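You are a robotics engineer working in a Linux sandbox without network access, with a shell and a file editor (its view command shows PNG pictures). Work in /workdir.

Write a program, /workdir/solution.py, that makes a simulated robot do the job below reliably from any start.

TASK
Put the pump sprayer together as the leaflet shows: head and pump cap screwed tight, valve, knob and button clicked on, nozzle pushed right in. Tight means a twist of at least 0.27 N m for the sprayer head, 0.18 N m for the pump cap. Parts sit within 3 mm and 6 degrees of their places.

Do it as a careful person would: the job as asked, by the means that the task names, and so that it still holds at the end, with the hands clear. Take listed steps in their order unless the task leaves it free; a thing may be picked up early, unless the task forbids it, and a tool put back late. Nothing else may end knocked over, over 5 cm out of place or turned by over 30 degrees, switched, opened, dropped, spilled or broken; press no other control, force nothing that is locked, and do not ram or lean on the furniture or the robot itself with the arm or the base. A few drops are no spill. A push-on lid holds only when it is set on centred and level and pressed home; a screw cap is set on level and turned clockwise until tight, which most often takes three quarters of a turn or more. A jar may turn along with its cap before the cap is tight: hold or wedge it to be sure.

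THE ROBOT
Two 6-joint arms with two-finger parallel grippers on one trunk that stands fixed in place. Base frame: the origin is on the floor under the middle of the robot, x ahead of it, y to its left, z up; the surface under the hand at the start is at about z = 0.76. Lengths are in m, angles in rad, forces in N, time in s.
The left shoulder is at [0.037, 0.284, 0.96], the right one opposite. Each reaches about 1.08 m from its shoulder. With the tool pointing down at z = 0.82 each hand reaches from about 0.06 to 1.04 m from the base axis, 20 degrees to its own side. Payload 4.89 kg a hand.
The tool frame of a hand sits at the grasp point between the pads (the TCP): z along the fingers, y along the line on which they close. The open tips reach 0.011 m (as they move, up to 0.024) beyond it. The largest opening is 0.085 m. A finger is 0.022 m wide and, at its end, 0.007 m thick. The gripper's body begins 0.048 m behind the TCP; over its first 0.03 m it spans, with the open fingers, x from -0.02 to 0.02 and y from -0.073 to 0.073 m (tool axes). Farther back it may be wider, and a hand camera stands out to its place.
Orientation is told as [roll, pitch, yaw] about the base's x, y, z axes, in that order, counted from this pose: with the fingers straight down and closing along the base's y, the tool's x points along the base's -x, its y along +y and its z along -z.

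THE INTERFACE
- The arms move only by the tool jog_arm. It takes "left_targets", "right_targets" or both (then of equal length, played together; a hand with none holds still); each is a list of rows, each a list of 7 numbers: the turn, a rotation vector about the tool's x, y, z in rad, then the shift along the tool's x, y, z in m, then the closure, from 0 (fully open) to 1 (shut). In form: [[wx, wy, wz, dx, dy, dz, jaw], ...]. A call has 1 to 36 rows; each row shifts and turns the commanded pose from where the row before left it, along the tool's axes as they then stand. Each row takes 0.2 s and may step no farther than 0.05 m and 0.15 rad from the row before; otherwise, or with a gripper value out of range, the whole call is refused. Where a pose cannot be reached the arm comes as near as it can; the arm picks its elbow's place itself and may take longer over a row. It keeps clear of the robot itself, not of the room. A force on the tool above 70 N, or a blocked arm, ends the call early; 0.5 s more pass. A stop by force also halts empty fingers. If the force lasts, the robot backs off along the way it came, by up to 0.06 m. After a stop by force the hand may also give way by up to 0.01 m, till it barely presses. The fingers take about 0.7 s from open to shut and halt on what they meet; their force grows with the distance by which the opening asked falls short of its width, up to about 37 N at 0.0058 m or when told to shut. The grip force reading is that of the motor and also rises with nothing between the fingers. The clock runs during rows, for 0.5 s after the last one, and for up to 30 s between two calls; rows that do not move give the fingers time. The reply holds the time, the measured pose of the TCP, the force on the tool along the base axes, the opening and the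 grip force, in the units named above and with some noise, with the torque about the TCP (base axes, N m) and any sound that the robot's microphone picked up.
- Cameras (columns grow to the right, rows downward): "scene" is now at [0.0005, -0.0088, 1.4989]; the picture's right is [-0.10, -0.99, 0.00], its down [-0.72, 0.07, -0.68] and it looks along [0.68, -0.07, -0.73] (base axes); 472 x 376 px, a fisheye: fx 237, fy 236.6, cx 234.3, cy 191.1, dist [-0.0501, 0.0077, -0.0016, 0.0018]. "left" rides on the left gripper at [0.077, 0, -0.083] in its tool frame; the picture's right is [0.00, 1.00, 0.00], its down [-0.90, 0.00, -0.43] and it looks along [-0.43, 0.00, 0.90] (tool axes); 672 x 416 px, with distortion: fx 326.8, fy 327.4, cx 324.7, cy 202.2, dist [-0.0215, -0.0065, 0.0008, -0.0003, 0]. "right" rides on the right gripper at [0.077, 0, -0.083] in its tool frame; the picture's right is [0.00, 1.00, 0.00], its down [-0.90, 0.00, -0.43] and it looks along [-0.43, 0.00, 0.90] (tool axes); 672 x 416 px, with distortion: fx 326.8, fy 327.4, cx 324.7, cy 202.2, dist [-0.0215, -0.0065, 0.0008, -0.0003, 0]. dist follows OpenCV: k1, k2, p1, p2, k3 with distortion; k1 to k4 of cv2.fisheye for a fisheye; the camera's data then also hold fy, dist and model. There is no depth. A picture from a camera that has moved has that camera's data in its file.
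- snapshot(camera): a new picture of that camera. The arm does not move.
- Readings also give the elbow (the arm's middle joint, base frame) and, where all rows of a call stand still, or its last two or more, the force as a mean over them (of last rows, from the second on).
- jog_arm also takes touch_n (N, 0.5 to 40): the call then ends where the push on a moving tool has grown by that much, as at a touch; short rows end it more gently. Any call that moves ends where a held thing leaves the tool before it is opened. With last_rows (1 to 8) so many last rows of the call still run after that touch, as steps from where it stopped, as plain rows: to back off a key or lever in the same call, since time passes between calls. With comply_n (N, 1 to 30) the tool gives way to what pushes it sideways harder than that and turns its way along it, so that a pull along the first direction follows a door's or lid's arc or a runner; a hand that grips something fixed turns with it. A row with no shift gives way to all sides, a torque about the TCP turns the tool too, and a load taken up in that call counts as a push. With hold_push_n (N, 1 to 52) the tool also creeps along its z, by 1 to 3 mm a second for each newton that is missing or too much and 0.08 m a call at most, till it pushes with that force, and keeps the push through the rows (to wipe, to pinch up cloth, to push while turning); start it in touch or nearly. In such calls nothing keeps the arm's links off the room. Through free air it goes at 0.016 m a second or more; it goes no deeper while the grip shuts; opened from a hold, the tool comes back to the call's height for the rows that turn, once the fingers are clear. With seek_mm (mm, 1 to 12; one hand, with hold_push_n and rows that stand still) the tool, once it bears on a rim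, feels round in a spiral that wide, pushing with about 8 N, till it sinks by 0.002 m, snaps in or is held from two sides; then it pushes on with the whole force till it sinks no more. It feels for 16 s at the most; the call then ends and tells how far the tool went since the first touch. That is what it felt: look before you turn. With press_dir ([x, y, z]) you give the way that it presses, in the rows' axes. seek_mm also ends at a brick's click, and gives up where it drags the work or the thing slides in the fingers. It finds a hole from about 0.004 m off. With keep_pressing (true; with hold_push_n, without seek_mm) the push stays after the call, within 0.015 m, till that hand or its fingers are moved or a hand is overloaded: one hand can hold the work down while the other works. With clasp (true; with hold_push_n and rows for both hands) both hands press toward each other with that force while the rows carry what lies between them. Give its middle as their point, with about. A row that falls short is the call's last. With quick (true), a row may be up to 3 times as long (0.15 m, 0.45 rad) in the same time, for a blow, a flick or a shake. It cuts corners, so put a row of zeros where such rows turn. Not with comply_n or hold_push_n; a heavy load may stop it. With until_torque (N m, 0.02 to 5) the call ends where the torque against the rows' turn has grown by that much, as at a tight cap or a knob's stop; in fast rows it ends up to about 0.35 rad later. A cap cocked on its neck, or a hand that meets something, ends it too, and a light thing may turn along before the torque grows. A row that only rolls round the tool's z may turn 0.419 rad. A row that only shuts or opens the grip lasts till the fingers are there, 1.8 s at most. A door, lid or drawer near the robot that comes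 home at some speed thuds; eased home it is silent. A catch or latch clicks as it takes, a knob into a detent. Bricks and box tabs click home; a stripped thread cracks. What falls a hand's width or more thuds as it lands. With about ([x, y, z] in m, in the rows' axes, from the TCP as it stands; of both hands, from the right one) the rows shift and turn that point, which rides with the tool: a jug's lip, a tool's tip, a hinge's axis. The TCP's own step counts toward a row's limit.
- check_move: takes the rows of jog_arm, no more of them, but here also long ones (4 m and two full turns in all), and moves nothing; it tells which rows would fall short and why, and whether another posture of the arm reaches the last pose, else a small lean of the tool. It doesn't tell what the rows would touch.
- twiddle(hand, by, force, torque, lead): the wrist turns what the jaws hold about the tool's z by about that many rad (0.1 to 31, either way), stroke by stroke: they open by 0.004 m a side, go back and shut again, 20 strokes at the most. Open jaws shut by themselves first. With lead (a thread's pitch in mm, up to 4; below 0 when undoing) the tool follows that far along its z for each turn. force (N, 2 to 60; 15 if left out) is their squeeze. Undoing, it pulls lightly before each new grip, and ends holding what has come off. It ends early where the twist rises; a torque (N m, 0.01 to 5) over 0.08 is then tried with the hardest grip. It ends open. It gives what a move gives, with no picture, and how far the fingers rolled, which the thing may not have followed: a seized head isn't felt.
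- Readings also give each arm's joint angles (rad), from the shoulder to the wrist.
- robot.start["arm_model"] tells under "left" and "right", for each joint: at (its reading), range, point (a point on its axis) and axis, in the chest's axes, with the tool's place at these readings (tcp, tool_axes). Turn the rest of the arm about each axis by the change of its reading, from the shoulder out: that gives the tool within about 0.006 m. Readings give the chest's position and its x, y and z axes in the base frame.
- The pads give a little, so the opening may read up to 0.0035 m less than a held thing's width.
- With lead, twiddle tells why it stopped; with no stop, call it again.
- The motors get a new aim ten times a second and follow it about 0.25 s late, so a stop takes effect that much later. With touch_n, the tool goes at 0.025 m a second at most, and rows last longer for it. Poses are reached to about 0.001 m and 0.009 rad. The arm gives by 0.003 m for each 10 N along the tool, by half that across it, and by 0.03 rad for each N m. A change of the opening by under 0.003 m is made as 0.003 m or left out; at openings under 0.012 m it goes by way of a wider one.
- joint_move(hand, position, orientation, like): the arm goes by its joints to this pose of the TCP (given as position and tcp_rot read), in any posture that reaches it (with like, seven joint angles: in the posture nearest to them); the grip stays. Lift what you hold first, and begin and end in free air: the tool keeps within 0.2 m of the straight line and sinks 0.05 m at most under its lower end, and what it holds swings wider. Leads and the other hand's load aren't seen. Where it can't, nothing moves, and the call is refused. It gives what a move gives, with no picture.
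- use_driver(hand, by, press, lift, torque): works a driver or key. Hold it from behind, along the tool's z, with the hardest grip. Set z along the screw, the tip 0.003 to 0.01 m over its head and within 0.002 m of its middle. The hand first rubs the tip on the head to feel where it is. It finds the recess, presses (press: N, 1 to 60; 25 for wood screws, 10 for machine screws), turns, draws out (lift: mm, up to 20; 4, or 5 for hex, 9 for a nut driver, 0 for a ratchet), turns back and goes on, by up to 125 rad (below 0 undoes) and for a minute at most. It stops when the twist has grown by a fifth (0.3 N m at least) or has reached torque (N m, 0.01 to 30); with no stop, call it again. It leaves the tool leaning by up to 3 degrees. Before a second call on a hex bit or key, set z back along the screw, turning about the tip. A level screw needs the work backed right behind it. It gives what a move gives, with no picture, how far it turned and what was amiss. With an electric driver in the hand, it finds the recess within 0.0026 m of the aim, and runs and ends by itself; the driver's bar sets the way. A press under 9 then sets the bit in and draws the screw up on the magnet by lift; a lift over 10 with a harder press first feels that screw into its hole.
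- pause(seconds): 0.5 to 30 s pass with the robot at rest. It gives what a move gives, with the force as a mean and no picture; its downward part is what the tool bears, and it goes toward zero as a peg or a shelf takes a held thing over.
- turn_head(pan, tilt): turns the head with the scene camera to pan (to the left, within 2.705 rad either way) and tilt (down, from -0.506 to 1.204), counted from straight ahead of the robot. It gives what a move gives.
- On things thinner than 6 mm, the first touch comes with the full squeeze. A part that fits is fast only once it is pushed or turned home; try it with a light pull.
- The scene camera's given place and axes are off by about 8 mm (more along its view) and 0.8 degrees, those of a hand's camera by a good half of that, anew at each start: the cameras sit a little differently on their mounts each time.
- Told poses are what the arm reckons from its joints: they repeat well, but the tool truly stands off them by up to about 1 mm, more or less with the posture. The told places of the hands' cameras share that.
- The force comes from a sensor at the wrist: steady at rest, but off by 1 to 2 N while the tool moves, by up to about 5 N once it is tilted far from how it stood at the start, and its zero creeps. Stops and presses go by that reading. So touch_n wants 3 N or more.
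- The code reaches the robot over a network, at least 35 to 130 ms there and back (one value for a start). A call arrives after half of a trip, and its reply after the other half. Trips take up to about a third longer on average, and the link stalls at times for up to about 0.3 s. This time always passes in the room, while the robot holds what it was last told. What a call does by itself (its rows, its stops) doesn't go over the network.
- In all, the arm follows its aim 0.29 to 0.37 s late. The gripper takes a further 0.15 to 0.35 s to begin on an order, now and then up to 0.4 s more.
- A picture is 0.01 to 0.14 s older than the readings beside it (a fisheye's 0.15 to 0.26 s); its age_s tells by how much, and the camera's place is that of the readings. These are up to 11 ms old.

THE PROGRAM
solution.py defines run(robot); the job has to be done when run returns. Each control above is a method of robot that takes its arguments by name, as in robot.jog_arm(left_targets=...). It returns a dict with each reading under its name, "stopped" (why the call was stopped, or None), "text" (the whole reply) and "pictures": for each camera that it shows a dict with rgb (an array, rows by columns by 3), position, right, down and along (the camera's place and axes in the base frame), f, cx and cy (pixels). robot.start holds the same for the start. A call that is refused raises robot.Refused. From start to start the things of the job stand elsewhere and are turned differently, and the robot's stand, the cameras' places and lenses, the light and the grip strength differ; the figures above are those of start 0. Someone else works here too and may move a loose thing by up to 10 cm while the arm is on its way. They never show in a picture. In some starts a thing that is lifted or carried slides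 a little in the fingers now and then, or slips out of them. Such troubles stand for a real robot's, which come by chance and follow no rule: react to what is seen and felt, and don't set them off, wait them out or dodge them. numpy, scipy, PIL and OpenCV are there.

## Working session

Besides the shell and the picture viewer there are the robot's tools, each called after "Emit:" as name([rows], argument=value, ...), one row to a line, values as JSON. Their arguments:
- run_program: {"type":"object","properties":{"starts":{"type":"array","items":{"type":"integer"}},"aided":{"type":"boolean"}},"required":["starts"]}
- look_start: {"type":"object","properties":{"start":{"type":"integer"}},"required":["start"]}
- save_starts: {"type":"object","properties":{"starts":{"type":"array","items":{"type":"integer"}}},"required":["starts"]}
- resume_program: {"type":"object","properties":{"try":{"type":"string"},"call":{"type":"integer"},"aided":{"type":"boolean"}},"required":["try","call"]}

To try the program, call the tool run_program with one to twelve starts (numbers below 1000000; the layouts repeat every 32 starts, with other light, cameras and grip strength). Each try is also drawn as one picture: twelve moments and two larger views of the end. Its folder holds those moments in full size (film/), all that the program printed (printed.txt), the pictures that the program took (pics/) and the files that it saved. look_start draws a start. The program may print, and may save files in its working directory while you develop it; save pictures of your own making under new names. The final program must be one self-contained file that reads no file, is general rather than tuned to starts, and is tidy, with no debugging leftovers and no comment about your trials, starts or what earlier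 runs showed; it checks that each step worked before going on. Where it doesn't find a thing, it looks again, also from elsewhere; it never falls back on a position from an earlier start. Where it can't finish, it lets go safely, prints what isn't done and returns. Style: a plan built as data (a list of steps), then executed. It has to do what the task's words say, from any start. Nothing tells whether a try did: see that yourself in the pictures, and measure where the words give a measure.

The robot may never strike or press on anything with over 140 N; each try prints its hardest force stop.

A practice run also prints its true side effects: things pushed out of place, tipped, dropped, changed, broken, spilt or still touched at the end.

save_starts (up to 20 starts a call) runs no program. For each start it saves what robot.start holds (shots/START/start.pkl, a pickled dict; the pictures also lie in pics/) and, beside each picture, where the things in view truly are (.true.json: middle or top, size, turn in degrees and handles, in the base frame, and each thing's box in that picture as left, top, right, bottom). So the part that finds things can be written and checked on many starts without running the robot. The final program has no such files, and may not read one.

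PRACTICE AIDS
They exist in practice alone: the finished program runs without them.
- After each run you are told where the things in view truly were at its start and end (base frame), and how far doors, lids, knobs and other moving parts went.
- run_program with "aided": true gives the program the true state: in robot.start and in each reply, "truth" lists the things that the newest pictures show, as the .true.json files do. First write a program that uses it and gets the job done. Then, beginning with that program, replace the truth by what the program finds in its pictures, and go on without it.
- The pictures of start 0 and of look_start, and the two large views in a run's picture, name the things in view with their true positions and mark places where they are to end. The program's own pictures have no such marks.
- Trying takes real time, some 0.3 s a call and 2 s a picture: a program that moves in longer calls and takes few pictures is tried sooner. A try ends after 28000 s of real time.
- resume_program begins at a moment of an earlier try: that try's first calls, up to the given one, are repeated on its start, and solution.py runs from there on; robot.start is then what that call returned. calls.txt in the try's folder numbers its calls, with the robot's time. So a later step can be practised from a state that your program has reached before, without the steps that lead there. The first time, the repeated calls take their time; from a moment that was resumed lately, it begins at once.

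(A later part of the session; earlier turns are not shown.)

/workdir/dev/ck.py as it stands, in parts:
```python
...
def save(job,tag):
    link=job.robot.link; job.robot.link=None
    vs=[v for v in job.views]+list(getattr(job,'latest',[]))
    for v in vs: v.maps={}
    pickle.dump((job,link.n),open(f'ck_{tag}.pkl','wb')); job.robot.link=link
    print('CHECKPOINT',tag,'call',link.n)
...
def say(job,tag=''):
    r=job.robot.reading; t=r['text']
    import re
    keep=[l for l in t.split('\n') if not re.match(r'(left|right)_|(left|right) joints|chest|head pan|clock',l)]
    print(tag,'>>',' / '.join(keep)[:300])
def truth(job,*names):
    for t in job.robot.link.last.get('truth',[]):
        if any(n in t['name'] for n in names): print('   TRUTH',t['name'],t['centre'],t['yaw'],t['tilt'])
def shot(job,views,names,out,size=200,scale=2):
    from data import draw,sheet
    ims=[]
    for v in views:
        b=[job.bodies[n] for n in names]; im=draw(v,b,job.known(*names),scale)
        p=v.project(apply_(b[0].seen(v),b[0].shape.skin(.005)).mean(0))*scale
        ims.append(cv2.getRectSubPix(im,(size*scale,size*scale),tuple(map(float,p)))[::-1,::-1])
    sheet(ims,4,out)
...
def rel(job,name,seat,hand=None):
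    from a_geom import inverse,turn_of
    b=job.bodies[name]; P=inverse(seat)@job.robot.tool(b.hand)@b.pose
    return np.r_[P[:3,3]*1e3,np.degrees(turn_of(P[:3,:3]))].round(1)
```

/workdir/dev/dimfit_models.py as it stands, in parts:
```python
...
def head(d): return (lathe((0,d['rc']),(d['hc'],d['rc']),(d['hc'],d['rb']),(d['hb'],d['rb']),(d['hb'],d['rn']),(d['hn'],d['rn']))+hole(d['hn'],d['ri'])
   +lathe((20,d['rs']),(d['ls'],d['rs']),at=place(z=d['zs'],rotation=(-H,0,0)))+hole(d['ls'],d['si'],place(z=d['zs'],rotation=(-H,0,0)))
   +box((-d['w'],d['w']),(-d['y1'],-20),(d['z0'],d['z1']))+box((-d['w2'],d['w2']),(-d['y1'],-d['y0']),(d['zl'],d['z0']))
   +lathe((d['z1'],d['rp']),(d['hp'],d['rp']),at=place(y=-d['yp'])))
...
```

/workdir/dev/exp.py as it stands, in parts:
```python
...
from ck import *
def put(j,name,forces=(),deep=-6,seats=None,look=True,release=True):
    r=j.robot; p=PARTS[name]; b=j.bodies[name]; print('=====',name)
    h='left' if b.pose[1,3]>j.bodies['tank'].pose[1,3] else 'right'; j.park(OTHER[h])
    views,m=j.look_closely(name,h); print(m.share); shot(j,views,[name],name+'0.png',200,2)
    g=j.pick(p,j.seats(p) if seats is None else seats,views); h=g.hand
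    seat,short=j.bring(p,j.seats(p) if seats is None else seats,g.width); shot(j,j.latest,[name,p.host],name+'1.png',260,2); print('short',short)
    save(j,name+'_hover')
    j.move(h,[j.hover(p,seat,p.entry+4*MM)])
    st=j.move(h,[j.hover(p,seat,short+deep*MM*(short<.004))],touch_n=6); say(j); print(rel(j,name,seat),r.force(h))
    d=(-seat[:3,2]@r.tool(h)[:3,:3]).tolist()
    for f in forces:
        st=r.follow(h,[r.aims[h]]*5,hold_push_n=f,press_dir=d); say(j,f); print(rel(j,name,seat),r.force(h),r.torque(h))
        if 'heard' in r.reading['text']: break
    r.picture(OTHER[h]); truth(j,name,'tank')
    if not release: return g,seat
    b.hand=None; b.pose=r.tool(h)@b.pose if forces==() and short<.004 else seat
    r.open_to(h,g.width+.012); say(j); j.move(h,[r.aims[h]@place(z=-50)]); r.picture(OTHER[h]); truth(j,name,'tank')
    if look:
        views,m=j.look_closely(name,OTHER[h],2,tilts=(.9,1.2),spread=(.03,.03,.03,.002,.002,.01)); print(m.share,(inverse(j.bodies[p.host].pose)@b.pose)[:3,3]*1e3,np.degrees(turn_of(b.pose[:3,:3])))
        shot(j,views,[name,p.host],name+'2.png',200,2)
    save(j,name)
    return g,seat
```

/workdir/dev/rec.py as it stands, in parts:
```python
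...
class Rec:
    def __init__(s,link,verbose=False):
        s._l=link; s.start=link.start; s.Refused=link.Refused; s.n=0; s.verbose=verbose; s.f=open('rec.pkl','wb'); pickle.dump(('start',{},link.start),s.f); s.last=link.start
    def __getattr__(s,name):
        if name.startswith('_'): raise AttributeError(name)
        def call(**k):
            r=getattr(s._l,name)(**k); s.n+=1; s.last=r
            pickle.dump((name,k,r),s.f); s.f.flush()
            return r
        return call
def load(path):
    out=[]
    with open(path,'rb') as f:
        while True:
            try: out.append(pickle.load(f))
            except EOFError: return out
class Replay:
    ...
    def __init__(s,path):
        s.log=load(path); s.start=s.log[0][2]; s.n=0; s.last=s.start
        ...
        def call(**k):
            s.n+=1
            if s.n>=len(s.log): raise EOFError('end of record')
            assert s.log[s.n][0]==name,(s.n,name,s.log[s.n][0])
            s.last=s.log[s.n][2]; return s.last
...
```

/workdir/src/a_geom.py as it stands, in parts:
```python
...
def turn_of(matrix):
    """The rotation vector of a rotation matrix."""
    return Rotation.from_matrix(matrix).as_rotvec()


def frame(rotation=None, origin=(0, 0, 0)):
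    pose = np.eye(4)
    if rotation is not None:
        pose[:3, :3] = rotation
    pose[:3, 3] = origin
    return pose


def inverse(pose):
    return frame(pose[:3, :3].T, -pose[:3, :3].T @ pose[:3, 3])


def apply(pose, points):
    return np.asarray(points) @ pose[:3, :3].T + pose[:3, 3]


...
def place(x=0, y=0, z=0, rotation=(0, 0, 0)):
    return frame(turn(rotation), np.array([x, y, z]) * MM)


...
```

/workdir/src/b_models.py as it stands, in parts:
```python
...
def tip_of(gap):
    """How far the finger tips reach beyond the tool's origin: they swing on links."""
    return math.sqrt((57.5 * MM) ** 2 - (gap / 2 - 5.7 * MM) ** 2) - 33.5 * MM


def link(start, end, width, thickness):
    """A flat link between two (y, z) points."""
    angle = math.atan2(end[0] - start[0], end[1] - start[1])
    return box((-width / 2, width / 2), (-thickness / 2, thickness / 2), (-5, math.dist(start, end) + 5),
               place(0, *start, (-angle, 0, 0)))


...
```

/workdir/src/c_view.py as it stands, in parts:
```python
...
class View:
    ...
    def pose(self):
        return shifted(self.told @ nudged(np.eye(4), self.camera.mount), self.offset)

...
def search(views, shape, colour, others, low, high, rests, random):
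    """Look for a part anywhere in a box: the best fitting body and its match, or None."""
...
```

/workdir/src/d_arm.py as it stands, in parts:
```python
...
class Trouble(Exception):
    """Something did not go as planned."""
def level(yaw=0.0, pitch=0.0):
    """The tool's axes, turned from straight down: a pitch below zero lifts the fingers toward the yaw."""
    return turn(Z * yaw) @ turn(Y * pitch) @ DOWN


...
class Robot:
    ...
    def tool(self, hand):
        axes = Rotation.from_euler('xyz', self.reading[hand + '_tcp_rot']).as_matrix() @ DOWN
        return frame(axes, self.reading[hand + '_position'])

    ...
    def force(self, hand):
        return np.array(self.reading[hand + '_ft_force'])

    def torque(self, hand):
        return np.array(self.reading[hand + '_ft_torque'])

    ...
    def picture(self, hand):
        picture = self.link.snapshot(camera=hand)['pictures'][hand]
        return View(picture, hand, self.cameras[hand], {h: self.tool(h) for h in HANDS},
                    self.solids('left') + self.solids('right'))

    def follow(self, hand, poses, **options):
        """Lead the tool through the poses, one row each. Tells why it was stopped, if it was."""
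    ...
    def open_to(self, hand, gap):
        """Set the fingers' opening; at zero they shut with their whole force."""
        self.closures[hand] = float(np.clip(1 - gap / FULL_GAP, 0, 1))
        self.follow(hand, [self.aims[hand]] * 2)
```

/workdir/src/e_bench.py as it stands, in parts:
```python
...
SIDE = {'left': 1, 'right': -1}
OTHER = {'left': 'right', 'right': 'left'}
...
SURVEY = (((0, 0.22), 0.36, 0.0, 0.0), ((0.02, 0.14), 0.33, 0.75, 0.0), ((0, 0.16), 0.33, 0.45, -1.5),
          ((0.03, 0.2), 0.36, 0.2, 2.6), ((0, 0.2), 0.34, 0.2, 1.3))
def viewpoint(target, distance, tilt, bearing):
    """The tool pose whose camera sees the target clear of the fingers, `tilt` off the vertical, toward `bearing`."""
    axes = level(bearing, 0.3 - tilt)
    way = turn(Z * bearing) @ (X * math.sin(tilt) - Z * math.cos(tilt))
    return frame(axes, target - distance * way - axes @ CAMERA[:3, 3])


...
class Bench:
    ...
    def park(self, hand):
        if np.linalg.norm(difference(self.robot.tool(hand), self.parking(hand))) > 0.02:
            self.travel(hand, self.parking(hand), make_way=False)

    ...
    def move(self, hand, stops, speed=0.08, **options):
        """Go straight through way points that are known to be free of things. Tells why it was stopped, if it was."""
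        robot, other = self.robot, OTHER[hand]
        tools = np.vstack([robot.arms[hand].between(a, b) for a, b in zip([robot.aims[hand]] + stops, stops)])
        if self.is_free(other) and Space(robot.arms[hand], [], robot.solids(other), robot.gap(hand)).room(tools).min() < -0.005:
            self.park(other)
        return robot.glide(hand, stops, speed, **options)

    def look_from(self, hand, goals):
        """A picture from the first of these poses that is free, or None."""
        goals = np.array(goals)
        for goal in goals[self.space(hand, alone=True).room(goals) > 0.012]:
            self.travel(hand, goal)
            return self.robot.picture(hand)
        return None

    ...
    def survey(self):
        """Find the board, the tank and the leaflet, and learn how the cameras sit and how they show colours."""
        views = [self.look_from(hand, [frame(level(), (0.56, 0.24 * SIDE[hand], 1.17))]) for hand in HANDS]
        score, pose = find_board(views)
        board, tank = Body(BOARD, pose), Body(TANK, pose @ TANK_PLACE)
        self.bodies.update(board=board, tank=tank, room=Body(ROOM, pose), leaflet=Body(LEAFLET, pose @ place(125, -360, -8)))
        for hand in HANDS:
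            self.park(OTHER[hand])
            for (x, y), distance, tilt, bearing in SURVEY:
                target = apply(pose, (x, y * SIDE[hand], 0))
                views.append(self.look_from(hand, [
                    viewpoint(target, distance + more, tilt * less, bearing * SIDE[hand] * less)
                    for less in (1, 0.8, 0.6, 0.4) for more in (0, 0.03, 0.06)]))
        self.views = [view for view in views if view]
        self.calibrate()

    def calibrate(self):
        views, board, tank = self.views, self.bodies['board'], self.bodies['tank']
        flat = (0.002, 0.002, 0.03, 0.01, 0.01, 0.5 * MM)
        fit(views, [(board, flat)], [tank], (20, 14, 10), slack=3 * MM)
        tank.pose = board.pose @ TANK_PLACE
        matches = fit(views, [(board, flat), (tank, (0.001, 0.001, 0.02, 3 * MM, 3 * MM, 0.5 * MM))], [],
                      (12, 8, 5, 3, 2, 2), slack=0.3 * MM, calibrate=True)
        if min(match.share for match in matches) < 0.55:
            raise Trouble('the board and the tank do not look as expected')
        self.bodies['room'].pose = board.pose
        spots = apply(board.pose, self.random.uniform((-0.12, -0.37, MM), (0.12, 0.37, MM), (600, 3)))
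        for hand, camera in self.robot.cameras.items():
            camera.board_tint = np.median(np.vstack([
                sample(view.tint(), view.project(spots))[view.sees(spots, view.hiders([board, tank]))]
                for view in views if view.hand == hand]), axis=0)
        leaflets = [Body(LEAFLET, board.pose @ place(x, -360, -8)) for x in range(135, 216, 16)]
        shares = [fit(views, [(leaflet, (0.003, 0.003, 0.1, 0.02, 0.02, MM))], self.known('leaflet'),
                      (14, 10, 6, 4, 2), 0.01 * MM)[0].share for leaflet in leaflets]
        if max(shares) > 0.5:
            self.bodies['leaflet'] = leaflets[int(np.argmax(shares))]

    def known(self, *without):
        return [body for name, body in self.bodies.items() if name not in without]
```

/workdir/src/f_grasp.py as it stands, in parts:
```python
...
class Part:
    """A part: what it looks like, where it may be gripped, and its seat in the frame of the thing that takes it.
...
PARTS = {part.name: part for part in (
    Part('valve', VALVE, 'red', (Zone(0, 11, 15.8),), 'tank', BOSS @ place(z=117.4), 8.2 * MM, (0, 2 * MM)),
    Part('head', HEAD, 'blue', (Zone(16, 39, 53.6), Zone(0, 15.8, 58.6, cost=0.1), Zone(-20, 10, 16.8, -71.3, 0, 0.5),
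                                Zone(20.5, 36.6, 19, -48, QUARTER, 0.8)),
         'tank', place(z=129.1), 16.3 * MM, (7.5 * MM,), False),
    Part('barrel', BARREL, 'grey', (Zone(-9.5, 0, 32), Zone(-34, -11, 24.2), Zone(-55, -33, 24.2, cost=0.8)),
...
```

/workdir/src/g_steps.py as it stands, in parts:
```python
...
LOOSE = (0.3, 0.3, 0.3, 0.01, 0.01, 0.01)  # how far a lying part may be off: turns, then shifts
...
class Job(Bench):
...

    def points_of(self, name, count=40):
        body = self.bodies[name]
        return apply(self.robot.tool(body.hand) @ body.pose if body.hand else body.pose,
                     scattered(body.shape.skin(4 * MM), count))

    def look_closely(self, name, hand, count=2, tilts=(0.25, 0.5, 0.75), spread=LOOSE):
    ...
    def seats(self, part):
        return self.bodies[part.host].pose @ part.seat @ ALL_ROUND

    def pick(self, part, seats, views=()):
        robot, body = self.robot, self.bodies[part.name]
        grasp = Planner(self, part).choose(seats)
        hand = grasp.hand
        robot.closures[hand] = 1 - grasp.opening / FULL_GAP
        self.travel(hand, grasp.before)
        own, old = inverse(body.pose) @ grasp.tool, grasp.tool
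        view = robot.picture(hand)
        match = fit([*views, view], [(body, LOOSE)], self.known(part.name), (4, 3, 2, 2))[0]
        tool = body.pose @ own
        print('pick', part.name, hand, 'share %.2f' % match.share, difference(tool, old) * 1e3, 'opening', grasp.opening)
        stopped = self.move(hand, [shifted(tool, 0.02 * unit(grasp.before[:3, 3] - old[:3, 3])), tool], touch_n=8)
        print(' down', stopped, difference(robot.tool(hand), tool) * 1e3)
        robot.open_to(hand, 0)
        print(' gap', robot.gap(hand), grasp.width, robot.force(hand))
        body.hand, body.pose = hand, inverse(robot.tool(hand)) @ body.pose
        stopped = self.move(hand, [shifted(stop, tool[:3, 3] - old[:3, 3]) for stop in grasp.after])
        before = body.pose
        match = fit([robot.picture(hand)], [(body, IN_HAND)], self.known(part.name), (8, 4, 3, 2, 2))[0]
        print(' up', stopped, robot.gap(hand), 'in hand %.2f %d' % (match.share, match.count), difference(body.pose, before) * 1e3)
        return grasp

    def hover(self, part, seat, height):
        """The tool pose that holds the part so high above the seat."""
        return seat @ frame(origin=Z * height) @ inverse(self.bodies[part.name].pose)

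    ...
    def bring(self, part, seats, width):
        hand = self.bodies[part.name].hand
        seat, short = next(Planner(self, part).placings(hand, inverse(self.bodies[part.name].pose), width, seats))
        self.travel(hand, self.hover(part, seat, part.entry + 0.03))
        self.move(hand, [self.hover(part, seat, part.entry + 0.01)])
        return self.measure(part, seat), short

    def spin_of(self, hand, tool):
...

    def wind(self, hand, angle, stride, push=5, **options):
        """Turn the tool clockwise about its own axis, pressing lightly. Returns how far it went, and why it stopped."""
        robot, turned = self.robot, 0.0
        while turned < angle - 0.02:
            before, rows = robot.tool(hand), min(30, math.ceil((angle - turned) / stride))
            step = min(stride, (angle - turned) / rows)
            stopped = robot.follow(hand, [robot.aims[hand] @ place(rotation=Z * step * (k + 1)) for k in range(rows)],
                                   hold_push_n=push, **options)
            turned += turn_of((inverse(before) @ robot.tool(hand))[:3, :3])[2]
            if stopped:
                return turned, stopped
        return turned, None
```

```bash
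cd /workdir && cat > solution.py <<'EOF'
import sys,time
sys.path[:0]=['/workdir/src','/workdir/dev']
from exp import *
from rec import Rec
def run(link):
    j=load(Rec(link),'/workdir/runs/017_start32/ck_rod.pkl'); r=j.robot
    name='cap'; p=PARTS[name]; b=j.bodies[name]
    rod=j.bodies['rod']; head=j.bodies['head']
    print('rod in head', (inverse(head.pose)@rod.pose)[:3,3]*1e3)
    h='left' if b.pose[1,3]>j.bodies['tank'].pose[1,3] else 'right'; j.park(OTHER[h])
    views,m=j.look_closely(name,h); print(m.share); shot(j,views,[name],name+'0.png',200,2)
    # seat on the rod's top first
    top=Part('cap', CAP, 'black', p.zones, 'rod', place(z=135), 0.0, (0,))
    g=j.pick(top,j.seats(top),views); h=g.hand
    seat,short=j.bring(top,j.seats(top),g.width); shot(j,j.latest,[name,'rod'],name+'1.png',260,2)
    save(j,'cap_hover')
    j.move(h,[j.hover(top,seat,4*MM)])
    st=j.move(h,[j.hover(top,seat,-60*MM)],touch_n=5); say(j); print(rel(j,name,seat),r.force(h))
    print('in head',rel(j,name,head.pose))
    v=r.picture(OTHER[h]); truth(j,'cap','rod','head')
    cv2.imwrite('capdown.png',v.rgb[::-1,::-1,::-1])
    save(j,'cap_down')
EOF
```

```text
(no output)
```

Emit:
resume_program(try="017_start32", call=238, aided=true)

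```text
start 32: the program ran to its end; ended at 495 s after 20 calls; force stops 0; side effects: sprayer rod is still touched; picture: runs/018_start32/film.png
truly, at the start (base frame, m): pump barrel middle [0.651, 0.325, 0.78], turned 88.0 degrees; piston rod middle [0.695, 0.26, 0.835], turned -90.0 degrees; spray nozzle middle [0.584, 0.232, 0.786], turned 180.0 degrees; relief valve middle [0.566, 0.075, 0.776], turned -17.0 degrees; sprayer head middle [0.707, -0.381, 0.794], turned -78.0 degrees; pump cap middle [0.546, -0.234, 0.78], turned 132.0 degrees; pump knob middle [0.516, -0.357, 0.783], turned -155.0 degrees; thumb button middle [0.524, 0.129, 0.775], turned -136.0 degrees; sprayer tank middle [0.68, -0.05, 0.84], turned -90.0 degrees; sprayer leaflet middle [0.937, -0.413, 0.893], turned -93.0 degrees; sprayer board middle [0.635, -0.05, 0.816], turned -90.0 degrees
truly, at the end (base frame, m): pump barrel middle [0.68, -0.05, 0.869], turned 58.0 degrees; piston rod middle [0.681, -0.051, 0.93], turned -121.0 degrees; spray nozzle middle [0.584, 0.233, 0.786], turned -178.0 degrees; relief valve middle [0.641, -0.049, 0.888], turned -178.0 degrees; sprayer head middle [0.675, -0.06, 0.902], turned -120.0 degrees; pump cap middle [0.63, -0.212, 0.78], turned 117.0 degrees; pump knob middle [0.516, -0.357, 0.783], turned -155.0 degrees; thumb button middle [0.524, 0.129, 0.775], turned -136.0 degrees; sprayer tank middle [0.681, -0.05, 0.84], turned -91.0 degrees; sprayer board middle [0.635, -0.05, 0.816], turned -90.0 degrees; microfibre cloth middle [0.928, -0.001, 0.775], its own corners [[0.872, 0.062, 0.768], [0.869, 0.053, 0.774], [0.861, 0.051, 0.78], [0.877, 0.062, 0.785]], 28% lying open; tray middle [0.963, -0.035, 0.772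], turned -90.0 degrees; spray head middle [1.077, 0.026, 0.89], turned -178.0 degrees; spray bottle middle [1.079, 0.026, 0.853], turned -178.0 degrees; trigger middle [1.119, 0.028, 0.956], turned to -0.0 degrees (shut 0.0, open 22.0)
truly, parts that move: trigger turns from 0 (shut) to 22 (open) degrees: -0 at the start, -0 to -0 on the way, -0 at the end; nozzle turns from 0 (shut) to 90 (open) degrees: 0 at the start, 0 to 0 on the way, 0 at the end
rod in head [  0.27  -0.97 -35.49]
0.7726975163767825
pick cap right share 0.52 [ 0.11 -0.09 -0.19 -0.   -0.    0.  ] opening 0.0606
 down None [-4.27 -1.77  0.06 -0.35  0.43 -0.25]
 gap 0.0 0.0426 [-0.5  0.1 -0.4]
 up None 0.0 in hand 0.00 85 [-0.16 -0.1  -0.   -0.01 -0.01  0.04]
 measure 3 [(0.21, 290), (0.75, 42)] [ 35.75 -85.63   3.23  -2.8    0.69   5.49] [ 3.09 -5.22 -0.17 -2.59 -1.57  0.1 ] [array([ 0.  ,  0.03, -0.  ]), array([ 0.02, -0.05,  0.09]), array([ 0.36,  0.21, -0.  ])]
CHECKPOINT cap_hover call 255
 >> stopped in row 3 (right hand): the force on the tool changed by as much as was asked; the commanded pose now lies on the row's line, as far along as the tool got
[-0.2  0.5 -9.1  0.1 -0.   0.1] [0.1 0.  1.2]
in head [   0.7   -0.6   90.4   -1.3   -2.3 -164.9]
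   TRUTH piston rod [0.681, -0.051, 0.93] -121.0 0
   TRUTH sprayer head [0.675, -0.06, 0.902] -120.0 0
   TRUTH pump cap [0.63, -0.212, 0.78] 117.0 0
   TRUTH spray head [1.077, 0.026, 0.89] -178.0 0
[ WARN:0@215.158] global loadsave.cpp:1063 imwrite_ Unsupported depth image for selected encoder is fallbacked to CV_8U.
CHECKPOINT cap_down call 258
```

```bash
cd /workdir && cat runs/018_start32/calls.txt | tail -22 | cut -c1-150; ls runs/018_start32/pics; cat dev/mont.py
```

```text
237 460.9 s jog_arm
238 461.0 s snapshot
239 463.9 s jog_arm
240 463.9 s snapshot
241 468.9 s jog_arm
242 469.0 s snapshot
243 475.1 s jog_arm
244 475.2 s snapshot
245 478.4 s jog_arm
246 480.1 s jog_arm
247 481.8 s jog_arm
248 481.9 s snapshot
249 485.4 s jog_arm
250 487.0 s jog_arm
251 487.0 s snapshot
252 490.7 s jog_arm
253 490.7 s snapshot
254 492.2 s jog_arm
255 492.2 s snapshot
256 493.8 s jog_arm
257 495.4 s jog_arm
258 495.4 s snapshot
278_right.json
278_right.png
280_right.json
280_right.png
283_right.json
283_right.png
285_right.json
285_right.png
289_right.json
289_right.png
292_right.json
292_right.png
294_left.json
294_left.png
296_left.json
296_left.png
300_left.json
300_left.png
import sys,cv2,numpy as np
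def mont(files,out,cols,scale=1.0,crop=None):
    ims=[]
    for f in files:
        im=cv2.imread(f)
        if crop: im=im[crop[1]:crop[3],crop[0]:crop[2]]
        im=cv2.resize(im,None,fx=scale,fy=scale,interpolation=cv2.INTER_CUBIC if scale>1 else cv2.INTER_AREA)
        ims.append(im)
    h=max(i.shape[0] for i in ims);w=max(i.shape[1] for i in ims)
    rows=(len(ims)+cols-1)//cols
    M=np.zeros((rows*h,cols*w,3),np.uint8)
    for k,i in enumerate(ims):
        M[k//cols*h:k//cols*h+i.shape[0],k%cols*w:k%cols*w+i.shape[1]]=i
    cv2.imwrite(out,M)
if __name__=='__main__':
    out,cols,scale=sys.argv[1],int(sys.argv[2]),float(sys.argv[3])
    a=sys.argv[4:];crop=None
    if a[0].startswith('crop='): crop=[int(x) for x in a[0][5:].split(',')];a=a[1:]
    mont(a,out,cols,scale,crop)
```

```bash
cd /workdir && P=runs/018_start32/pics && python dev/mont.py /tmp/m.png 3 0.6 $P/283_right.png $P/285_right.png $P/289_right.png; ls $P | head -3; cat $P/285_right.json | head -30
```

```text
278_right.json
278_right.png
280_right.json
{"position": [0.4692, -0.2404, 0.9268], "right": [-0.1168, 0.9931, -0.0109], "down": [0.8916, 0.1097, 0.4393], "along": [0.4375, 0.0417, -0.8983], "f": 326.8, "cx": 324.7, "cy": 202.2, "fy": 327.4, "dist": [-0.0215, -0.0065, 0.0008, -0.0003, 0], "model": "radial", "age_s": 0.13}
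```

View /tmp/m.png

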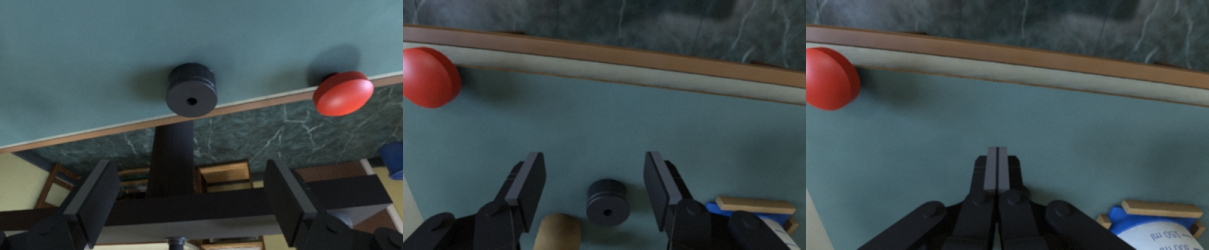

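```bash
cd /workdir && python - <<'EOF'
import re
s=open('src/e_bench.py').read()
old=s[s.index("        for hand in HANDS:\n            self.park(OTHER[hand])\n            for (x, y), distance"):s.index("    def calibrate(self):")]
new='''        self.views = [view for view in views if view] + self.scan()
        self.calibrate()

    def scan(self, places=SURVEY):
        """Pictures of the bench, each hand taking those of its own half."""
        views, board = [], self.bodies['board'].pose
        for hand in HANDS:
            self.park(OTHER[hand])
            for (x, y), distance, tilt, bearing in places:
                target = apply(board, (x, y * SIDE[hand], 0))
                views.append(self.look_from(hand, [
                    viewpoint(target, distance + more, tilt * less, bearing * SIDE[hand] * less)
                    for less in (1, 0.8, 0.6, 0.4) for more in (0, 0.03, 0.06)]))
        return [view for view in views if view]

'''
s=s.replace(old,new)
open('src/e_bench.py','w').write(s)
s=open('src/g_steps.py').read()
s=s.replace('''        match = fit([*views, view], [(body, LOOSE)], self.known(part.name), (4, 3, 2, 2))[0]
''','''        fit([*views, view], [(body, LOOSE)], self.known(part.name), (4, 3, 2, 2))
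        match = fit([view], [(body, [1e-5] * 6)], self.known(part.name), (2,), 0.5 * MM)[0]
        if match.share < 0.4:
            raise Trouble('moved')
''')
s=s.replace('''    def points_of(''','''    def refind(self, name):
        self.views = self.scan()
        part, middle = PARTS[name], self.bodies['board'].pose[:2, 3]
        body, match = search(self.views, part.shape, part.colour, self.known(name), middle - (0.2, 0.5),
                             middle + (0.24, 0.5), (BOARD_HEIGHT - 8 * MM, BOARD_HEIGHT), self.random)
        print('refound', name, match.share, body.pose[:3, 3])
        self.bodies[name] = body

    def points_of(''')
open('src/g_steps.py','w').write(s)
s=open('dev/exp.py').read()
s=s.replace('''def put(''','''def fetch(j,p,seats):
    name=p.name
    for k in range(3):
        b=j.bodies[name]
        h='left' if b.pose[1,3]>j.bodies['tank'].pose[1,3] else 'right'; j.park(OTHER[h])
        views,m=j.look_closely(name,h); print(m.share); shot(j,views,[name],name+'0.png',200,2)
        try: return j.pick(p,seats,views)
        except Trouble as t:
            print('TROUBLE',t); j.refind(name)
def put(''')
s=s.replace('''    h='left' if b.pose[1,3]>j.bodies['tank'].pose[1,3] else 'right'; j.park(OTHER[h])
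    views,m=j.look_closely(name,h); print(m.share); shot(j,views,[name],name+'0.png',200,2)
    g=j.pick(p,j.seats(p) if seats is None else seats,views); h=g.hand
''','''    g=fetch(j,p,j.seats(p) if seats is None else seats); h=g.hand; b=j.bodies[name]
''')
open('dev/exp.py','w').write(s)
EOF
cat > solution.py <<'EOF'
import sys,time
sys.path[:0]=['/workdir/src','/workdir/dev']
from exp import *
from rec import Rec
def run(link):
    j=load(Rec(link),'/workdir/runs/017_start32/ck_rod.pkl'); r=j.robot
    name='cap'; p=PARTS[name]
    rod=j.bodies['rod']; head=j.bodies['head']
    top=Part('cap', CAP, 'black', p.zones, 'rod', place(z=135), 0.0, (0,))
    g=fetch(j,top,j.seats(top)); h=g.hand
    seat,short=j.bring(top,j.seats(top),g.width); shot(j,j.latest,[name,'rod'],name+'1.png',260,2)
    save(j,'cap_hover')
    j.move(h,[j.hover(top,seat,4*MM)])
    st=j.move(h,[j.hover(top,seat,-60*MM)],touch_n=5); say(j); print(rel(j,name,seat),r.force(h))
    print('in head',rel(j,name,head.pose))
    v=r.picture(OTHER[h]); truth(j,'cap','rod','sprayer head')
    cv2.imwrite('capdown.png',v.rgb[::-1,::-1,::-1].astype(np.uint8))
    save(j,'cap_down')
EOF
```

```text
(no output)
```

Emit:
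resume_program(try="017_start32", call=238, aided=true)

```text
start 32: the program ran to its end; ended at 558 s after 48 calls; force stops 0; side effects: sprayer nut is still touched; picture: runs/019_start32/film.png
truly, at the start (base frame, m): pump barrel middle [0.651, 0.325, 0.78], turned 88.0 degrees; piston rod middle [0.695, 0.26, 0.835], turned -90.0 degrees; spray nozzle middle [0.584, 0.232, 0.786], turned 180.0 degrees; relief valve middle [0.566, 0.075, 0.776], turned -17.0 degrees; sprayer head middle [0.707, -0.381, 0.794], turned -78.0 degrees; pump cap middle [0.546, -0.234, 0.78], turned 132.0 degrees; pump knob middle [0.516, -0.357, 0.783], turned -155.0 degrees; thumb button middle [0.524, 0.129, 0.775], turned -136.0 degrees; sprayer tank middle [0.68, -0.05, 0.84], turned -90.0 degrees; sprayer leaflet middle [0.937, -0.413, 0.893], turned -93.0 degrees; sprayer board middle [0.635, -0.05, 0.816], turned -90.0 degrees
truly, at the end (base frame, m): piston rod middle [0.681, -0.049, 0.931], turned -115.0 degrees; spray nozzle middle [0.584, 0.233, 0.786], turned -180.0 degrees; relief valve middle [0.64, -0.049, 0.889], turned -178.0 degrees; sprayer head middle [0.674, -0.06, 0.902], turned -119.0 degrees; pump cap middle [0.68, -0.049, 0.959], turned 128.0 degrees; pump knob middle [0.516, -0.357, 0.783], turned -155.0 degrees; thumb button middle [0.524, 0.129, 0.775], turned -136.0 degrees; sprayer tank middle [0.68, -0.05, 0.841], turned -90.0 degrees; sprayer board middle [0.635, -0.05, 0.816], turned -90.0 degrees; microfibre cloth middle [0.928, -0.001, 0.775], its own corners [[0.872, 0.062, 0.768], [0.869, 0.053, 0.774], [0.861, 0.051, 0.78], [0.877, 0.062, 0.785]], 28% lying open; tray middle [0.963, -0.035, 0.772],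 turned -90.0 degrees; spray head middle [1.077, 0.026, 0.89], turned -178.0 degrees; spray bottle middle [1.079, 0.026, 0.853], turned -178.0 degrees; trigger middle [1.119, 0.028, 0.956], turned to -0.0 degrees (shut 0.0, open 22.0)
truly, parts that move: trigger turns from 0 (shut) to 22 (open) degrees: -0 at the start, -0 to -0 on the way, -0 at the end; nozzle turns from 0 (shut) to 90 (open) degrees: 0 at the start, 0 to 0 on the way, 0 at the end
0.8027199390716704
TROUBLE moved
refound cap 0.756317920021248 [ 0.63 -0.21  0.77]
0.7428721368874961
pick cap right share 0.69 [-0.39 -3.51 -0.39  0.    0.16  0.  ] opening 0.0606
 down None [ 0.92  4.85  1.95  0.22 -0.4   0.3 ]
 gap 0.042 0.0426 [ 0.2  0.3 -0.2]
 up None 0.042 in hand 0.68 106 [ -2.39 -26.06  -0.06  -0.18   0.4   -0.41]
 measure 3 [(0.71, 280), (0.72, 62)] [-24.86   0.29  -0.71   0.65  -0.06  -0.37] [ 3.12 -5.63  0.   -2.47 -1.37  0.21] [array([ 0.01,  0.  , -0.  ]), array([ 0.45,  0.37, -0.14]), array([ 0.41,  0.34, -0.16])]
CHECKPOINT cap_hover call 283
 >> stopped in row 7 (right hand): the force on the tool changed by as much as was asked; the commanded pose now lies on the row's line, as far along as the tool got
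[  0.5  -1.4 -49.9  -0.3  -0.2   0.2] [-1.  -0.3  2.2]
in head [  -0.7    0.3   49.7   -1.4   -2.  -179.9]
   TRUTH piston rod [0.681, -0.049, 0.931] -115.0 0
   TRUTH sprayer head [0.675, -0.06, 0.902] -119.0 0
   TRUTH pump cap [0.68, -0.049, 0.959] 128.0 0
CHECKPOINT cap_down call 286
```

```bash
cd /workdir && P=runs/019_start32 && python -c "
import cv2,numpy as np
a=cv2.imread('$P/cap1.png');b=cv2.imread('$P/capdown.png');print(a.shape,b.shape)
a=a[:,:1040];b=cv2.resize(b[50:310,200:460],(520,520))
cv2.imwrite('/tmp/m.png',np.hstack([a,b]))"
```

```text
(520, 2080, 3) (416, 672, 3)
```

View /tmp/m.png

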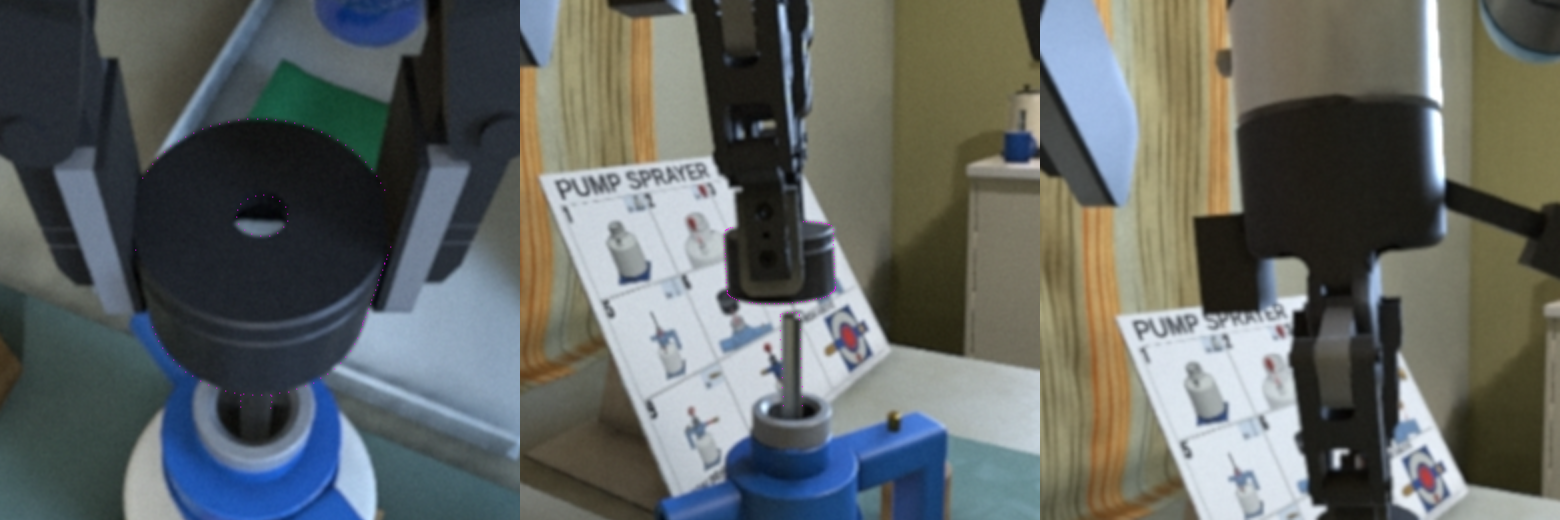

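```bash
cd /workdir && cat > solution.py <<'EOF'
import sys,time
sys.path[:0]=['/workdir/src','/workdir/dev']
from exp import *
from rec import Rec
def run(link):
    j=load(Rec(link),'/workdir/runs/019_start32/ck_cap_down.pkl'); r=j.robot
    b=j.bodies['cap']; h=b.hand; head=j.bodies['head']
    axis=head.pose
    r.open_to(h,.056); b.pose=r.tool(h)@b.pose; b.hand=None
    print('tool in head',(inverse(axis)@r.tool(h)).round(4), j.spin_of(h,r.tool(h)))
    z=49.7; total=0
    def pose(z,spin):
        t=frame(level(),apply(axis,(0,0,(z+23.8-15)*MM+tip_of(.0426))))
        return t@place(rotation=Z*(spin-j.spin_of(h,t)))
    for stroke in range(3):
        j.move(h,[pose(z,j.spin_of(h,r.tool(h))),pose(z,-2.8)])
        r.open_to(h,0); t0=r.torque(h)[2]; print('gap',r.gap(h),t0)
        z0=r.tool(h)[2,3]
        for k in range(14):
            a,st=j.wind(h,.4,.08,until_torque=.15); total+=a
            print('total %.0f z %.1f tq %.3f f %.1f'%(np.degrees(total),z+(r.tool(h)[2,3]-z0)*1e3,r.torque(h)[2]-t0,r.force(h)[2]),st)
            if st or abs(r.torque(h)[2]-t0)>.13: break
        z+=(r.tool(h)[2,3]-z0)*1e3
        if st or abs(r.torque(h)[2]-t0)>.13: break
        r.open_to(h,.056)
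    save(j,'cap_near')
    for k in range(12):
        t=r.tool(h); r.follow(h,[r.aims[h]@place(rotation=Z*.05)]*3); total+=turn_of((inverse(t)@r.tool(h))[:3,:3])[2]
        r.picture(OTHER[h])
        print('total %.0f tq %.3f f %.1f'%(np.degrees(total),r.torque(h)[2]-t0,r.force(h)[2]),[(t['name'],t['yaw'],t['centre'][2]) for t in link_truth(j) if t['name'] in('pump cap','sprayer head')], 'heard' in r.reading['text'])
        if r.torque(h)[2]-t0>.36: break
    r.open_to(h,.056); r.picture(OTHER[h]); truth(j,'cap','rod','sprayer head')
def link_truth(j): return j.robot.link.last.get('truth',[])
EOF
```

```text
(no output)
```

Emit:
resume_program(try="019_start32", call=286, aided=true)

```text
start 32: the program did not end by itself; ended at 11048 s after 11324 calls; force stops 0; side effects: sprayer nut is still touched; picture: runs/020_start32/film.png
truly, at the start (base frame, m): pump barrel middle [0.651, 0.325, 0.78], turned 88.0 degrees; piston rod middle [0.695, 0.26, 0.835], turned -90.0 degrees; spray nozzle middle [0.584, 0.232, 0.786], turned 180.0 degrees; relief valve middle [0.566, 0.075, 0.776], turned -17.0 degrees; sprayer head middle [0.707, -0.381, 0.794], turned -78.0 degrees; pump cap middle [0.546, -0.234, 0.78], turned 132.0 degrees; pump knob middle [0.516, -0.357, 0.783], turned -155.0 degrees; thumb button middle [0.524, 0.129, 0.775], turned -136.0 degrees; sprayer tank middle [0.68, -0.05, 0.84], turned -90.0 degrees; sprayer leaflet middle [0.937, -0.413, 0.893], turned -93.0 degrees; sprayer board middle [0.635, -0.05, 0.816], turned -90.0 degrees
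truly, at the end (base frame, m): piston rod middle [0.685, -0.063, 0.93], turned -113.0 degrees; spray nozzle middle [0.589, 0.221, 0.786], turned 180.0 degrees; relief valve middle [0.645, -0.062, 0.888], turned -178.0 degrees; sprayer head middle [0.679, -0.073, 0.902], turned -119.0 degrees; pump cap middle [0.685, -0.062, 0.956], turned -169.0 degrees; pump knob middle [0.52, -0.368, 0.783], turned -155.0 degrees; thumb button middle [0.529, 0.118, 0.775], turned -137.0 degrees; sprayer tank middle [0.685, -0.062, 0.84], turned -90.0 degrees; sprayer board middle [0.64, -0.061, 0.816], turned -90.0 degrees; microfibre cloth middle [0.928, -0.001, 0.775], its own corners [[0.872, 0.062, 0.768], [0.869, 0.053, 0.774], [0.861, 0.051, 0.78], [0.877, 0.062, 0.785]], 28% lying open; tray middle [0.963, -0.035, 0.772], turned -90.0 degrees; spray head middle [1.077, 0.026, 0.89], turned -178.0 degrees; spray bottle middle [1.079, 0.026, 0.853], turned -178.0 degrees; trigger middle [1.119, 0.028, 0.956], turned to -0.0 degrees (shut 0.0, open 22.0); sprayer leaflet middle [0.937, -0.413, 0.893], turned -93.0 degrees
truly, parts that move: trigger turns from 0 (shut) to 22 (open) degrees: -0 at the start, -0 to -0 on the way, -0 at the end
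tool in head [[-0.58 -0.81 -0.01  0.  ]
 [-0.81  0.58 -0.06  0.  ]
 [ 0.06 -0.03 -1.    0.08]
 [ 0.    0.    0.    1.  ]] 0.06318111080640196
gap 0.0424 -0.01
total 23 z 49.4 tq 0.070 f 4.1 None
total 46 z 49.2 tq 0.060 f 6.0 None
total 69 z 49.4 tq 0.060 f 6.2 None
total 92 z 49.2 tq 0.070 f 6.2 None
total 115 z 49.1 tq 0.070 f 4.2 None
total 137 z 48.9 tq 0.080 f 3.6 None
total 160 z 48.5 tq 0.060 f 4.3 None
total 183 z 48.3 tq 0.080 f 4.1 None
total 206 z 48.1 tq 0.060 f 3.4 None
total 229 z 48.0 tq 0.070 f 4.0 None
total 252 z 47.7 tq 0.050 f 5.7 None
total 275 z 47.5 tq 0.080 f 5.5 None
total 297 z 49.7 tq 0.070 f 8.2 None
```

```bash
cd /workdir && ls -la runs/020_start32 | head -20; du -sh runs/020_start32; python - <<'EOF'
import pickle,numpy as np
np.set_printoptions(precision=3,suppress=True,linewidth=200)
f=open('runs/020_start32/rec.pkl','rb')
for i in range(26):
    n,k,r=pickle.load(f)
    if i>=12 or i<5:
        print(i,n,np.array(r['right_joint angles']),np.array(r['right_position']),np.array(r['right_tcp_rot']),np.array(r['right_ft_force']),np.array(r['right_ft_torque']),r.get('stopped'))
        if i in(15,16,17,18): print('     ',r['text'][:300].replace('\n',' / '))
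EOF
```

```text
total 57956
drwxr-xr-x  4 agent agent     4096 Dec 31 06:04 .
drwxr-xr-x 46 agent agent     4096 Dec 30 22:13 ..
-rw-r--r--  1 agent agent   256354 Jan  1  1970 calls.txt
drwxr-xr-x  2 agent agent     4096 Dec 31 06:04 film
-rw-r--r--  1 agent agent  1272669 Jan  1  1970 film.png
drwxr-xr-x  2 agent agent     4096 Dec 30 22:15 pics
-rw-r--r--  1 agent agent      636 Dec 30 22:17 printed.txt
-rw-r--r--  1 agent agent 57783399 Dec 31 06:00 rec.pkl
-rw-r--r--  1 agent agent     1761 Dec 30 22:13 solution.py
60M	runs/020_start32
0 start [ 0.363  0.614  0.     1.178  1.737  1.599 -0.063] [ 0.682 -0.048  0.974] [-0.024  0.057  0.426] [-0.8 -0.6  2.4] [0.09 0.06 0.06] None
1 jog_arm [ 0.363  0.613  0.     1.18   1.737  1.599 -0.063] [ 0.682 -0.048  0.974] [-0.024  0.057  0.426] [0.1 0.1 0.2] [-0.04  0.02  0.03] None
2 jog_arm [ 0.353  0.572  0.     1.251  1.824  1.571 -2.098] [ 0.68  -0.05   0.977] [0.    0.002 2.45 ] [-0.3  0.2  0.5] [-0.04 -0.01  0.  ] None
3 jog_arm [ 0.351  0.571  0.     1.253  1.826  1.571 -2.098] [ 0.68  -0.05   0.977] [-0.002  0.002  2.45 ] [-0.3 -0.1  0.3] [-0.03 -0.01 -0.01] None
4 jog_arm [ 0.353  0.571  0.     1.253  1.827  1.573 -1.698] [ 0.68  -0.05   0.977] [-0.004  0.002  2.049] [-1.2  0.1  4.1] [-0.07 -0.07  0.06] None
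12 jog_arm [0.351 0.576 0.    1.25  1.822 1.573 1.497] [ 0.681 -0.05   0.976] [-0.004 -0.002 -1.147] [-0.6  0.   3.4] [-0.07  0.01  0.05] None
13 jog_arm [0.353 0.578 0.    1.248 1.82  1.573 1.894] [ 0.681 -0.05   0.976] [-0.004 -0.003 -1.543] [-1.2 -2.   4. ] [-0.05  0.06  0.06] None
14 jog_arm [0.351 0.574 0.    1.251 1.826 1.571 2.299] [ 0.68  -0.05   0.975] [-0.002  0.    -1.948] [-0.5 -0.3  5.7] [-0.02  0.11  0.04] None
15 jog_arm [0.351 0.574 0.    1.253 1.826 1.569 2.697] [ 0.68  -0.05   0.975] [-0.002  0.    -2.346] [-0.3 -1.1  5.5] [0.06 0.05 0.07] None
      clock: 590.4 / left_position: [0.6159, 0.073, 1.0987] / left_tcp_rot: [0.004, -0.999, -1.052] / left_ft_force: [-0.9, 2.8, -1.8] / left_ft_torque: [-0.39, -0.12, 0.04] / left_finger_gap: 0.0851 / left_finger_force: 0.0 / left_joint angles: [0.079, 0.152, 0.0, 2.004, 2.876, 0.805, -0.67] / left_elbow: [0.1241, 0.407
16 jog_arm [0.351 0.574 0.    1.253 1.826 1.567 3.058] [ 0.68  -0.05   0.975] [-0.004 -0.002 -2.709] [-2.   0.8  4.1] [-0.12  0.09  0.05] None
      clock: 592.2 / left_position: [0.6159, 0.073, 1.0987] / left_tcp_rot: [0.004, -0.999, -1.052] / left_ft_force: [-1.0, 2.8, -1.4] / left_ft_torque: [-0.35, -0.09, 0.03] / left_finger_gap: 0.0851 / left_finger_force: 0.0 / left_joint angles: [0.079, 0.152, 0.0, 2.004, 2.876, 0.805, -0.67] / left_elbow: [0.1241, 0.407
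17 jog_arm [0.349 0.574 0.    1.255 1.829 1.566 3.058] [ 0.681 -0.05   0.975] [-0.005  0.    -2.709] [-1.7  2.5  4.1] [-0.08  0.09  0.04] None
      clock: 593.1 / left_position: [0.6159, 0.0731, 1.0987] / left_tcp_rot: [0.004, -0.999, -1.052] / left_ft_force: [-0.9, 2.8, -1.6] / left_ft_torque: [-0.38, -0.12, 0.03] / left_finger_gap: 0.0851 / left_finger_force: 0.1 / left_joint angles: [0.079, 0.152, 0.0, 2.004, 2.876, 0.805, -0.67] / left_elbow: [0.1241, 0.40
18 jog_arm [0.346 0.572 0.    1.257 1.827 1.562 3.054] [ 0.681 -0.051  0.975] [-0.009  0.    -2.709] [-2.4  3.1  4.6] [0.05 0.11 0.05] None
      clock: 594.0 / left_position: [0.6159, 0.0731, 1.0987] / left_tcp_rot: [0.004, -0.999, -1.052] / left_ft_force: [-1.0, 2.7, -1.9] / left_ft_torque: [-0.41, -0.13, 0.04] / left_finger_gap: 0.0851 / left_finger_force: 0.0 / left_joint angles: [0.079, 0.152, 0.0, 2.004, 2.876, 0.805, -0.67] / left_elbow: [0.1241, 0.40
19 jog_arm [0.342 0.571 0.    1.258 1.829 1.559 3.058] [ 0.681 -0.053  0.976] [-0.012  0.001 -2.716] [-3.4  3.4  5.9] [0.22 0.27 0.05] None
20 jog_arm [0.34  0.569 0.    1.26  1.831 1.553 3.054] [ 0.681 -0.054  0.976] [-0.016  0.004 -2.714] [-3.9  4.4  5.9] [0.33 0.23 0.06] None
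21 jog_arm [0.335 0.567 0.    1.262 1.833 1.55  3.051] [ 0.682 -0.056  0.976] [-0.021  0.003 -2.714] [-4.7  4.7  6.7] [0.55 0.22 0.07] None
22 jog_arm [0.333 0.569 0.    1.26  1.827 1.548 3.056] [ 0.683 -0.056  0.976] [-0.022  0.002 -2.723] [-4.2  5.2  7.1] [0.59 0.2  0.05] None
23 jog_arm [0.332 0.567 0.    1.262 1.829 1.546 3.054] [ 0.683 -0.057  0.977] [-0.024  0.004 -2.723] [-3.8  5.6  8. ] [0.59 0.21 0.04] None
24 jog_arm [0.33  0.567 0.    1.262 1.827 1.545 3.053] [ 0.683 -0.058  0.977] [-0.026  0.002 -2.723] [-4.4  5.9  8.4] [0.6  0.26 0.06] None
25 jog_arm [0.326 0.564 0.    1.267 1.833 1.543 3.058] [ 0.683 -0.06   0.977] [-0.026  0.005 -2.73 ] [-4.5  6.1  8.2] [0.65 0.34 0.06] None
```

```bash
cd /workdir && rm runs/020_start32/rec.pkl
python - <<'EOF'
s=open('dev/rec.py').read()
s=s.replace("""        def call(**k):
            r=getattr(s._l,name)(**k); s.n+=1""","""        def call(**k):
            s.made+=1
            if s.made>s.most: raise SystemError('too many calls')
            r=getattr(s._l,name)(**k); s.n+=1""",1)
s=s.replace("def __init__(s,link,verbose=False):\n        s._l=link;","def __init__(s,link,verbose=False,most=1500):\n        s.made=0; s.most=most; s._l=link;",1)
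open('dev/rec.py','w').write(s)
s=open('src/g_steps.py').read()
i=s.index("    def wind(")
s=s[:i]+'''    def wind(self, hand, angle, stride, push=5, **options):
        """Turn the tool clockwise about its own axis, pressing lightly. Returns how far it went, and why it stopped."""
        robot, turned, stopped = self.robot, 0.0, None
        angle = min(angle, self.spin_of(hand, robot.tool(hand)) + 2.9)
        calls = math.ceil(angle / (30 * stride))
        for _ in range(calls):
            before, rows = robot.tool(hand), math.ceil(angle / calls / stride)
            poses = [robot.aims[hand] @ place(rotation=Z * angle / calls * (k + 1) / rows) for k in range(rows)]
            stopped = robot.follow(hand, poses, hold_push_n=push, **options)
            turned += turn_of((inverse(before) @ robot.tool(hand))[:3, :3])[2]
            if stopped:
                break
        return turned, stopped
'''
open('src/g_steps.py','w').write(s)
s=open('solution.py').read()
s=s.replace("Rec(link)","Rec(link,most=150)")
s=s.replace("Z*(spin-j.spin_of(h,t))","Z*(j.spin_of(h,t)-spin)").replace("pose(z,-2.8)","pose(z,2.8)")
open('solution.py','w').write(s)
EOF
cat solution.py; grep -n "while" src/*.py dev/exp.py
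```

```text
import sys,time
sys.path[:0]=['/workdir/src','/workdir/dev']
from exp import *
from rec import Rec
def run(link):
    j=load(Rec(link,most=150),'/workdir/runs/019_start32/ck_cap_down.pkl'); r=j.robot
    b=j.bodies['cap']; h=b.hand; head=j.bodies['head']
    axis=head.pose
    r.open_to(h,.056); b.pose=r.tool(h)@b.pose; b.hand=None
    print('tool in head',(inverse(axis)@r.tool(h)).round(4), j.spin_of(h,r.tool(h)))
    z=49.7; total=0
    def pose(z,spin):
        t=frame(level(),apply(axis,(0,0,(z+23.8-15)*MM+tip_of(.0426))))
        return t@place(rotation=Z*(j.spin_of(h,t)-spin))
    for stroke in range(3):
        j.move(h,[pose(z,j.spin_of(h,r.tool(h))),pose(z,2.8)])
        r.open_to(h,0); t0=r.torque(h)[2]; print('gap',r.gap(h),t0)
        z0=r.tool(h)[2,3]
        for k in range(14):
            a,st=j.wind(h,.4,.08,until_torque=.15); total+=a
            print('total %.0f z %.1f tq %.3f f %.1f'%(np.degrees(total),z+(r.tool(h)[2,3]-z0)*1e3,r.torque(h)[2]-t0,r.force(h)[2]),st)
            if st or abs(r.torque(h)[2]-t0)>.13: break
        z+=(r.tool(h)[2,3]-z0)*1e3
        if st or abs(r.torque(h)[2]-t0)>.13: break
        r.open_to(h,.056)
    save(j,'cap_near')
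    for k in range(12):
        t=r.tool(h); r.follow(h,[r.aims[h]@place(rotation=Z*.05)]*3); total+=turn_of((inverse(t)@r.tool(h))[:3,:3])[2]
        r.picture(OTHER[h])
        print('total %.0f tq %.3f f %.1f'%(np.degrees(total),r.torque(h)[2]-t0,r.force(h)[2]),[(t['name'],t['yaw'],t['centre'][2]) for t in link_truth(j) if t['name'] in('pump cap','sprayer head')], 'heard' in r.reading['text'])
        if r.torque(h)[2]-t0>.36: break
    r.open_to(h,.056); r.picture(OTHER[h]); truth(j,'cap','rod','sprayer head')
def link_truth(j): return j.robot.link.last.get('truth',[])
src/a_geom.py:248:    while len(chosen) < count:
```

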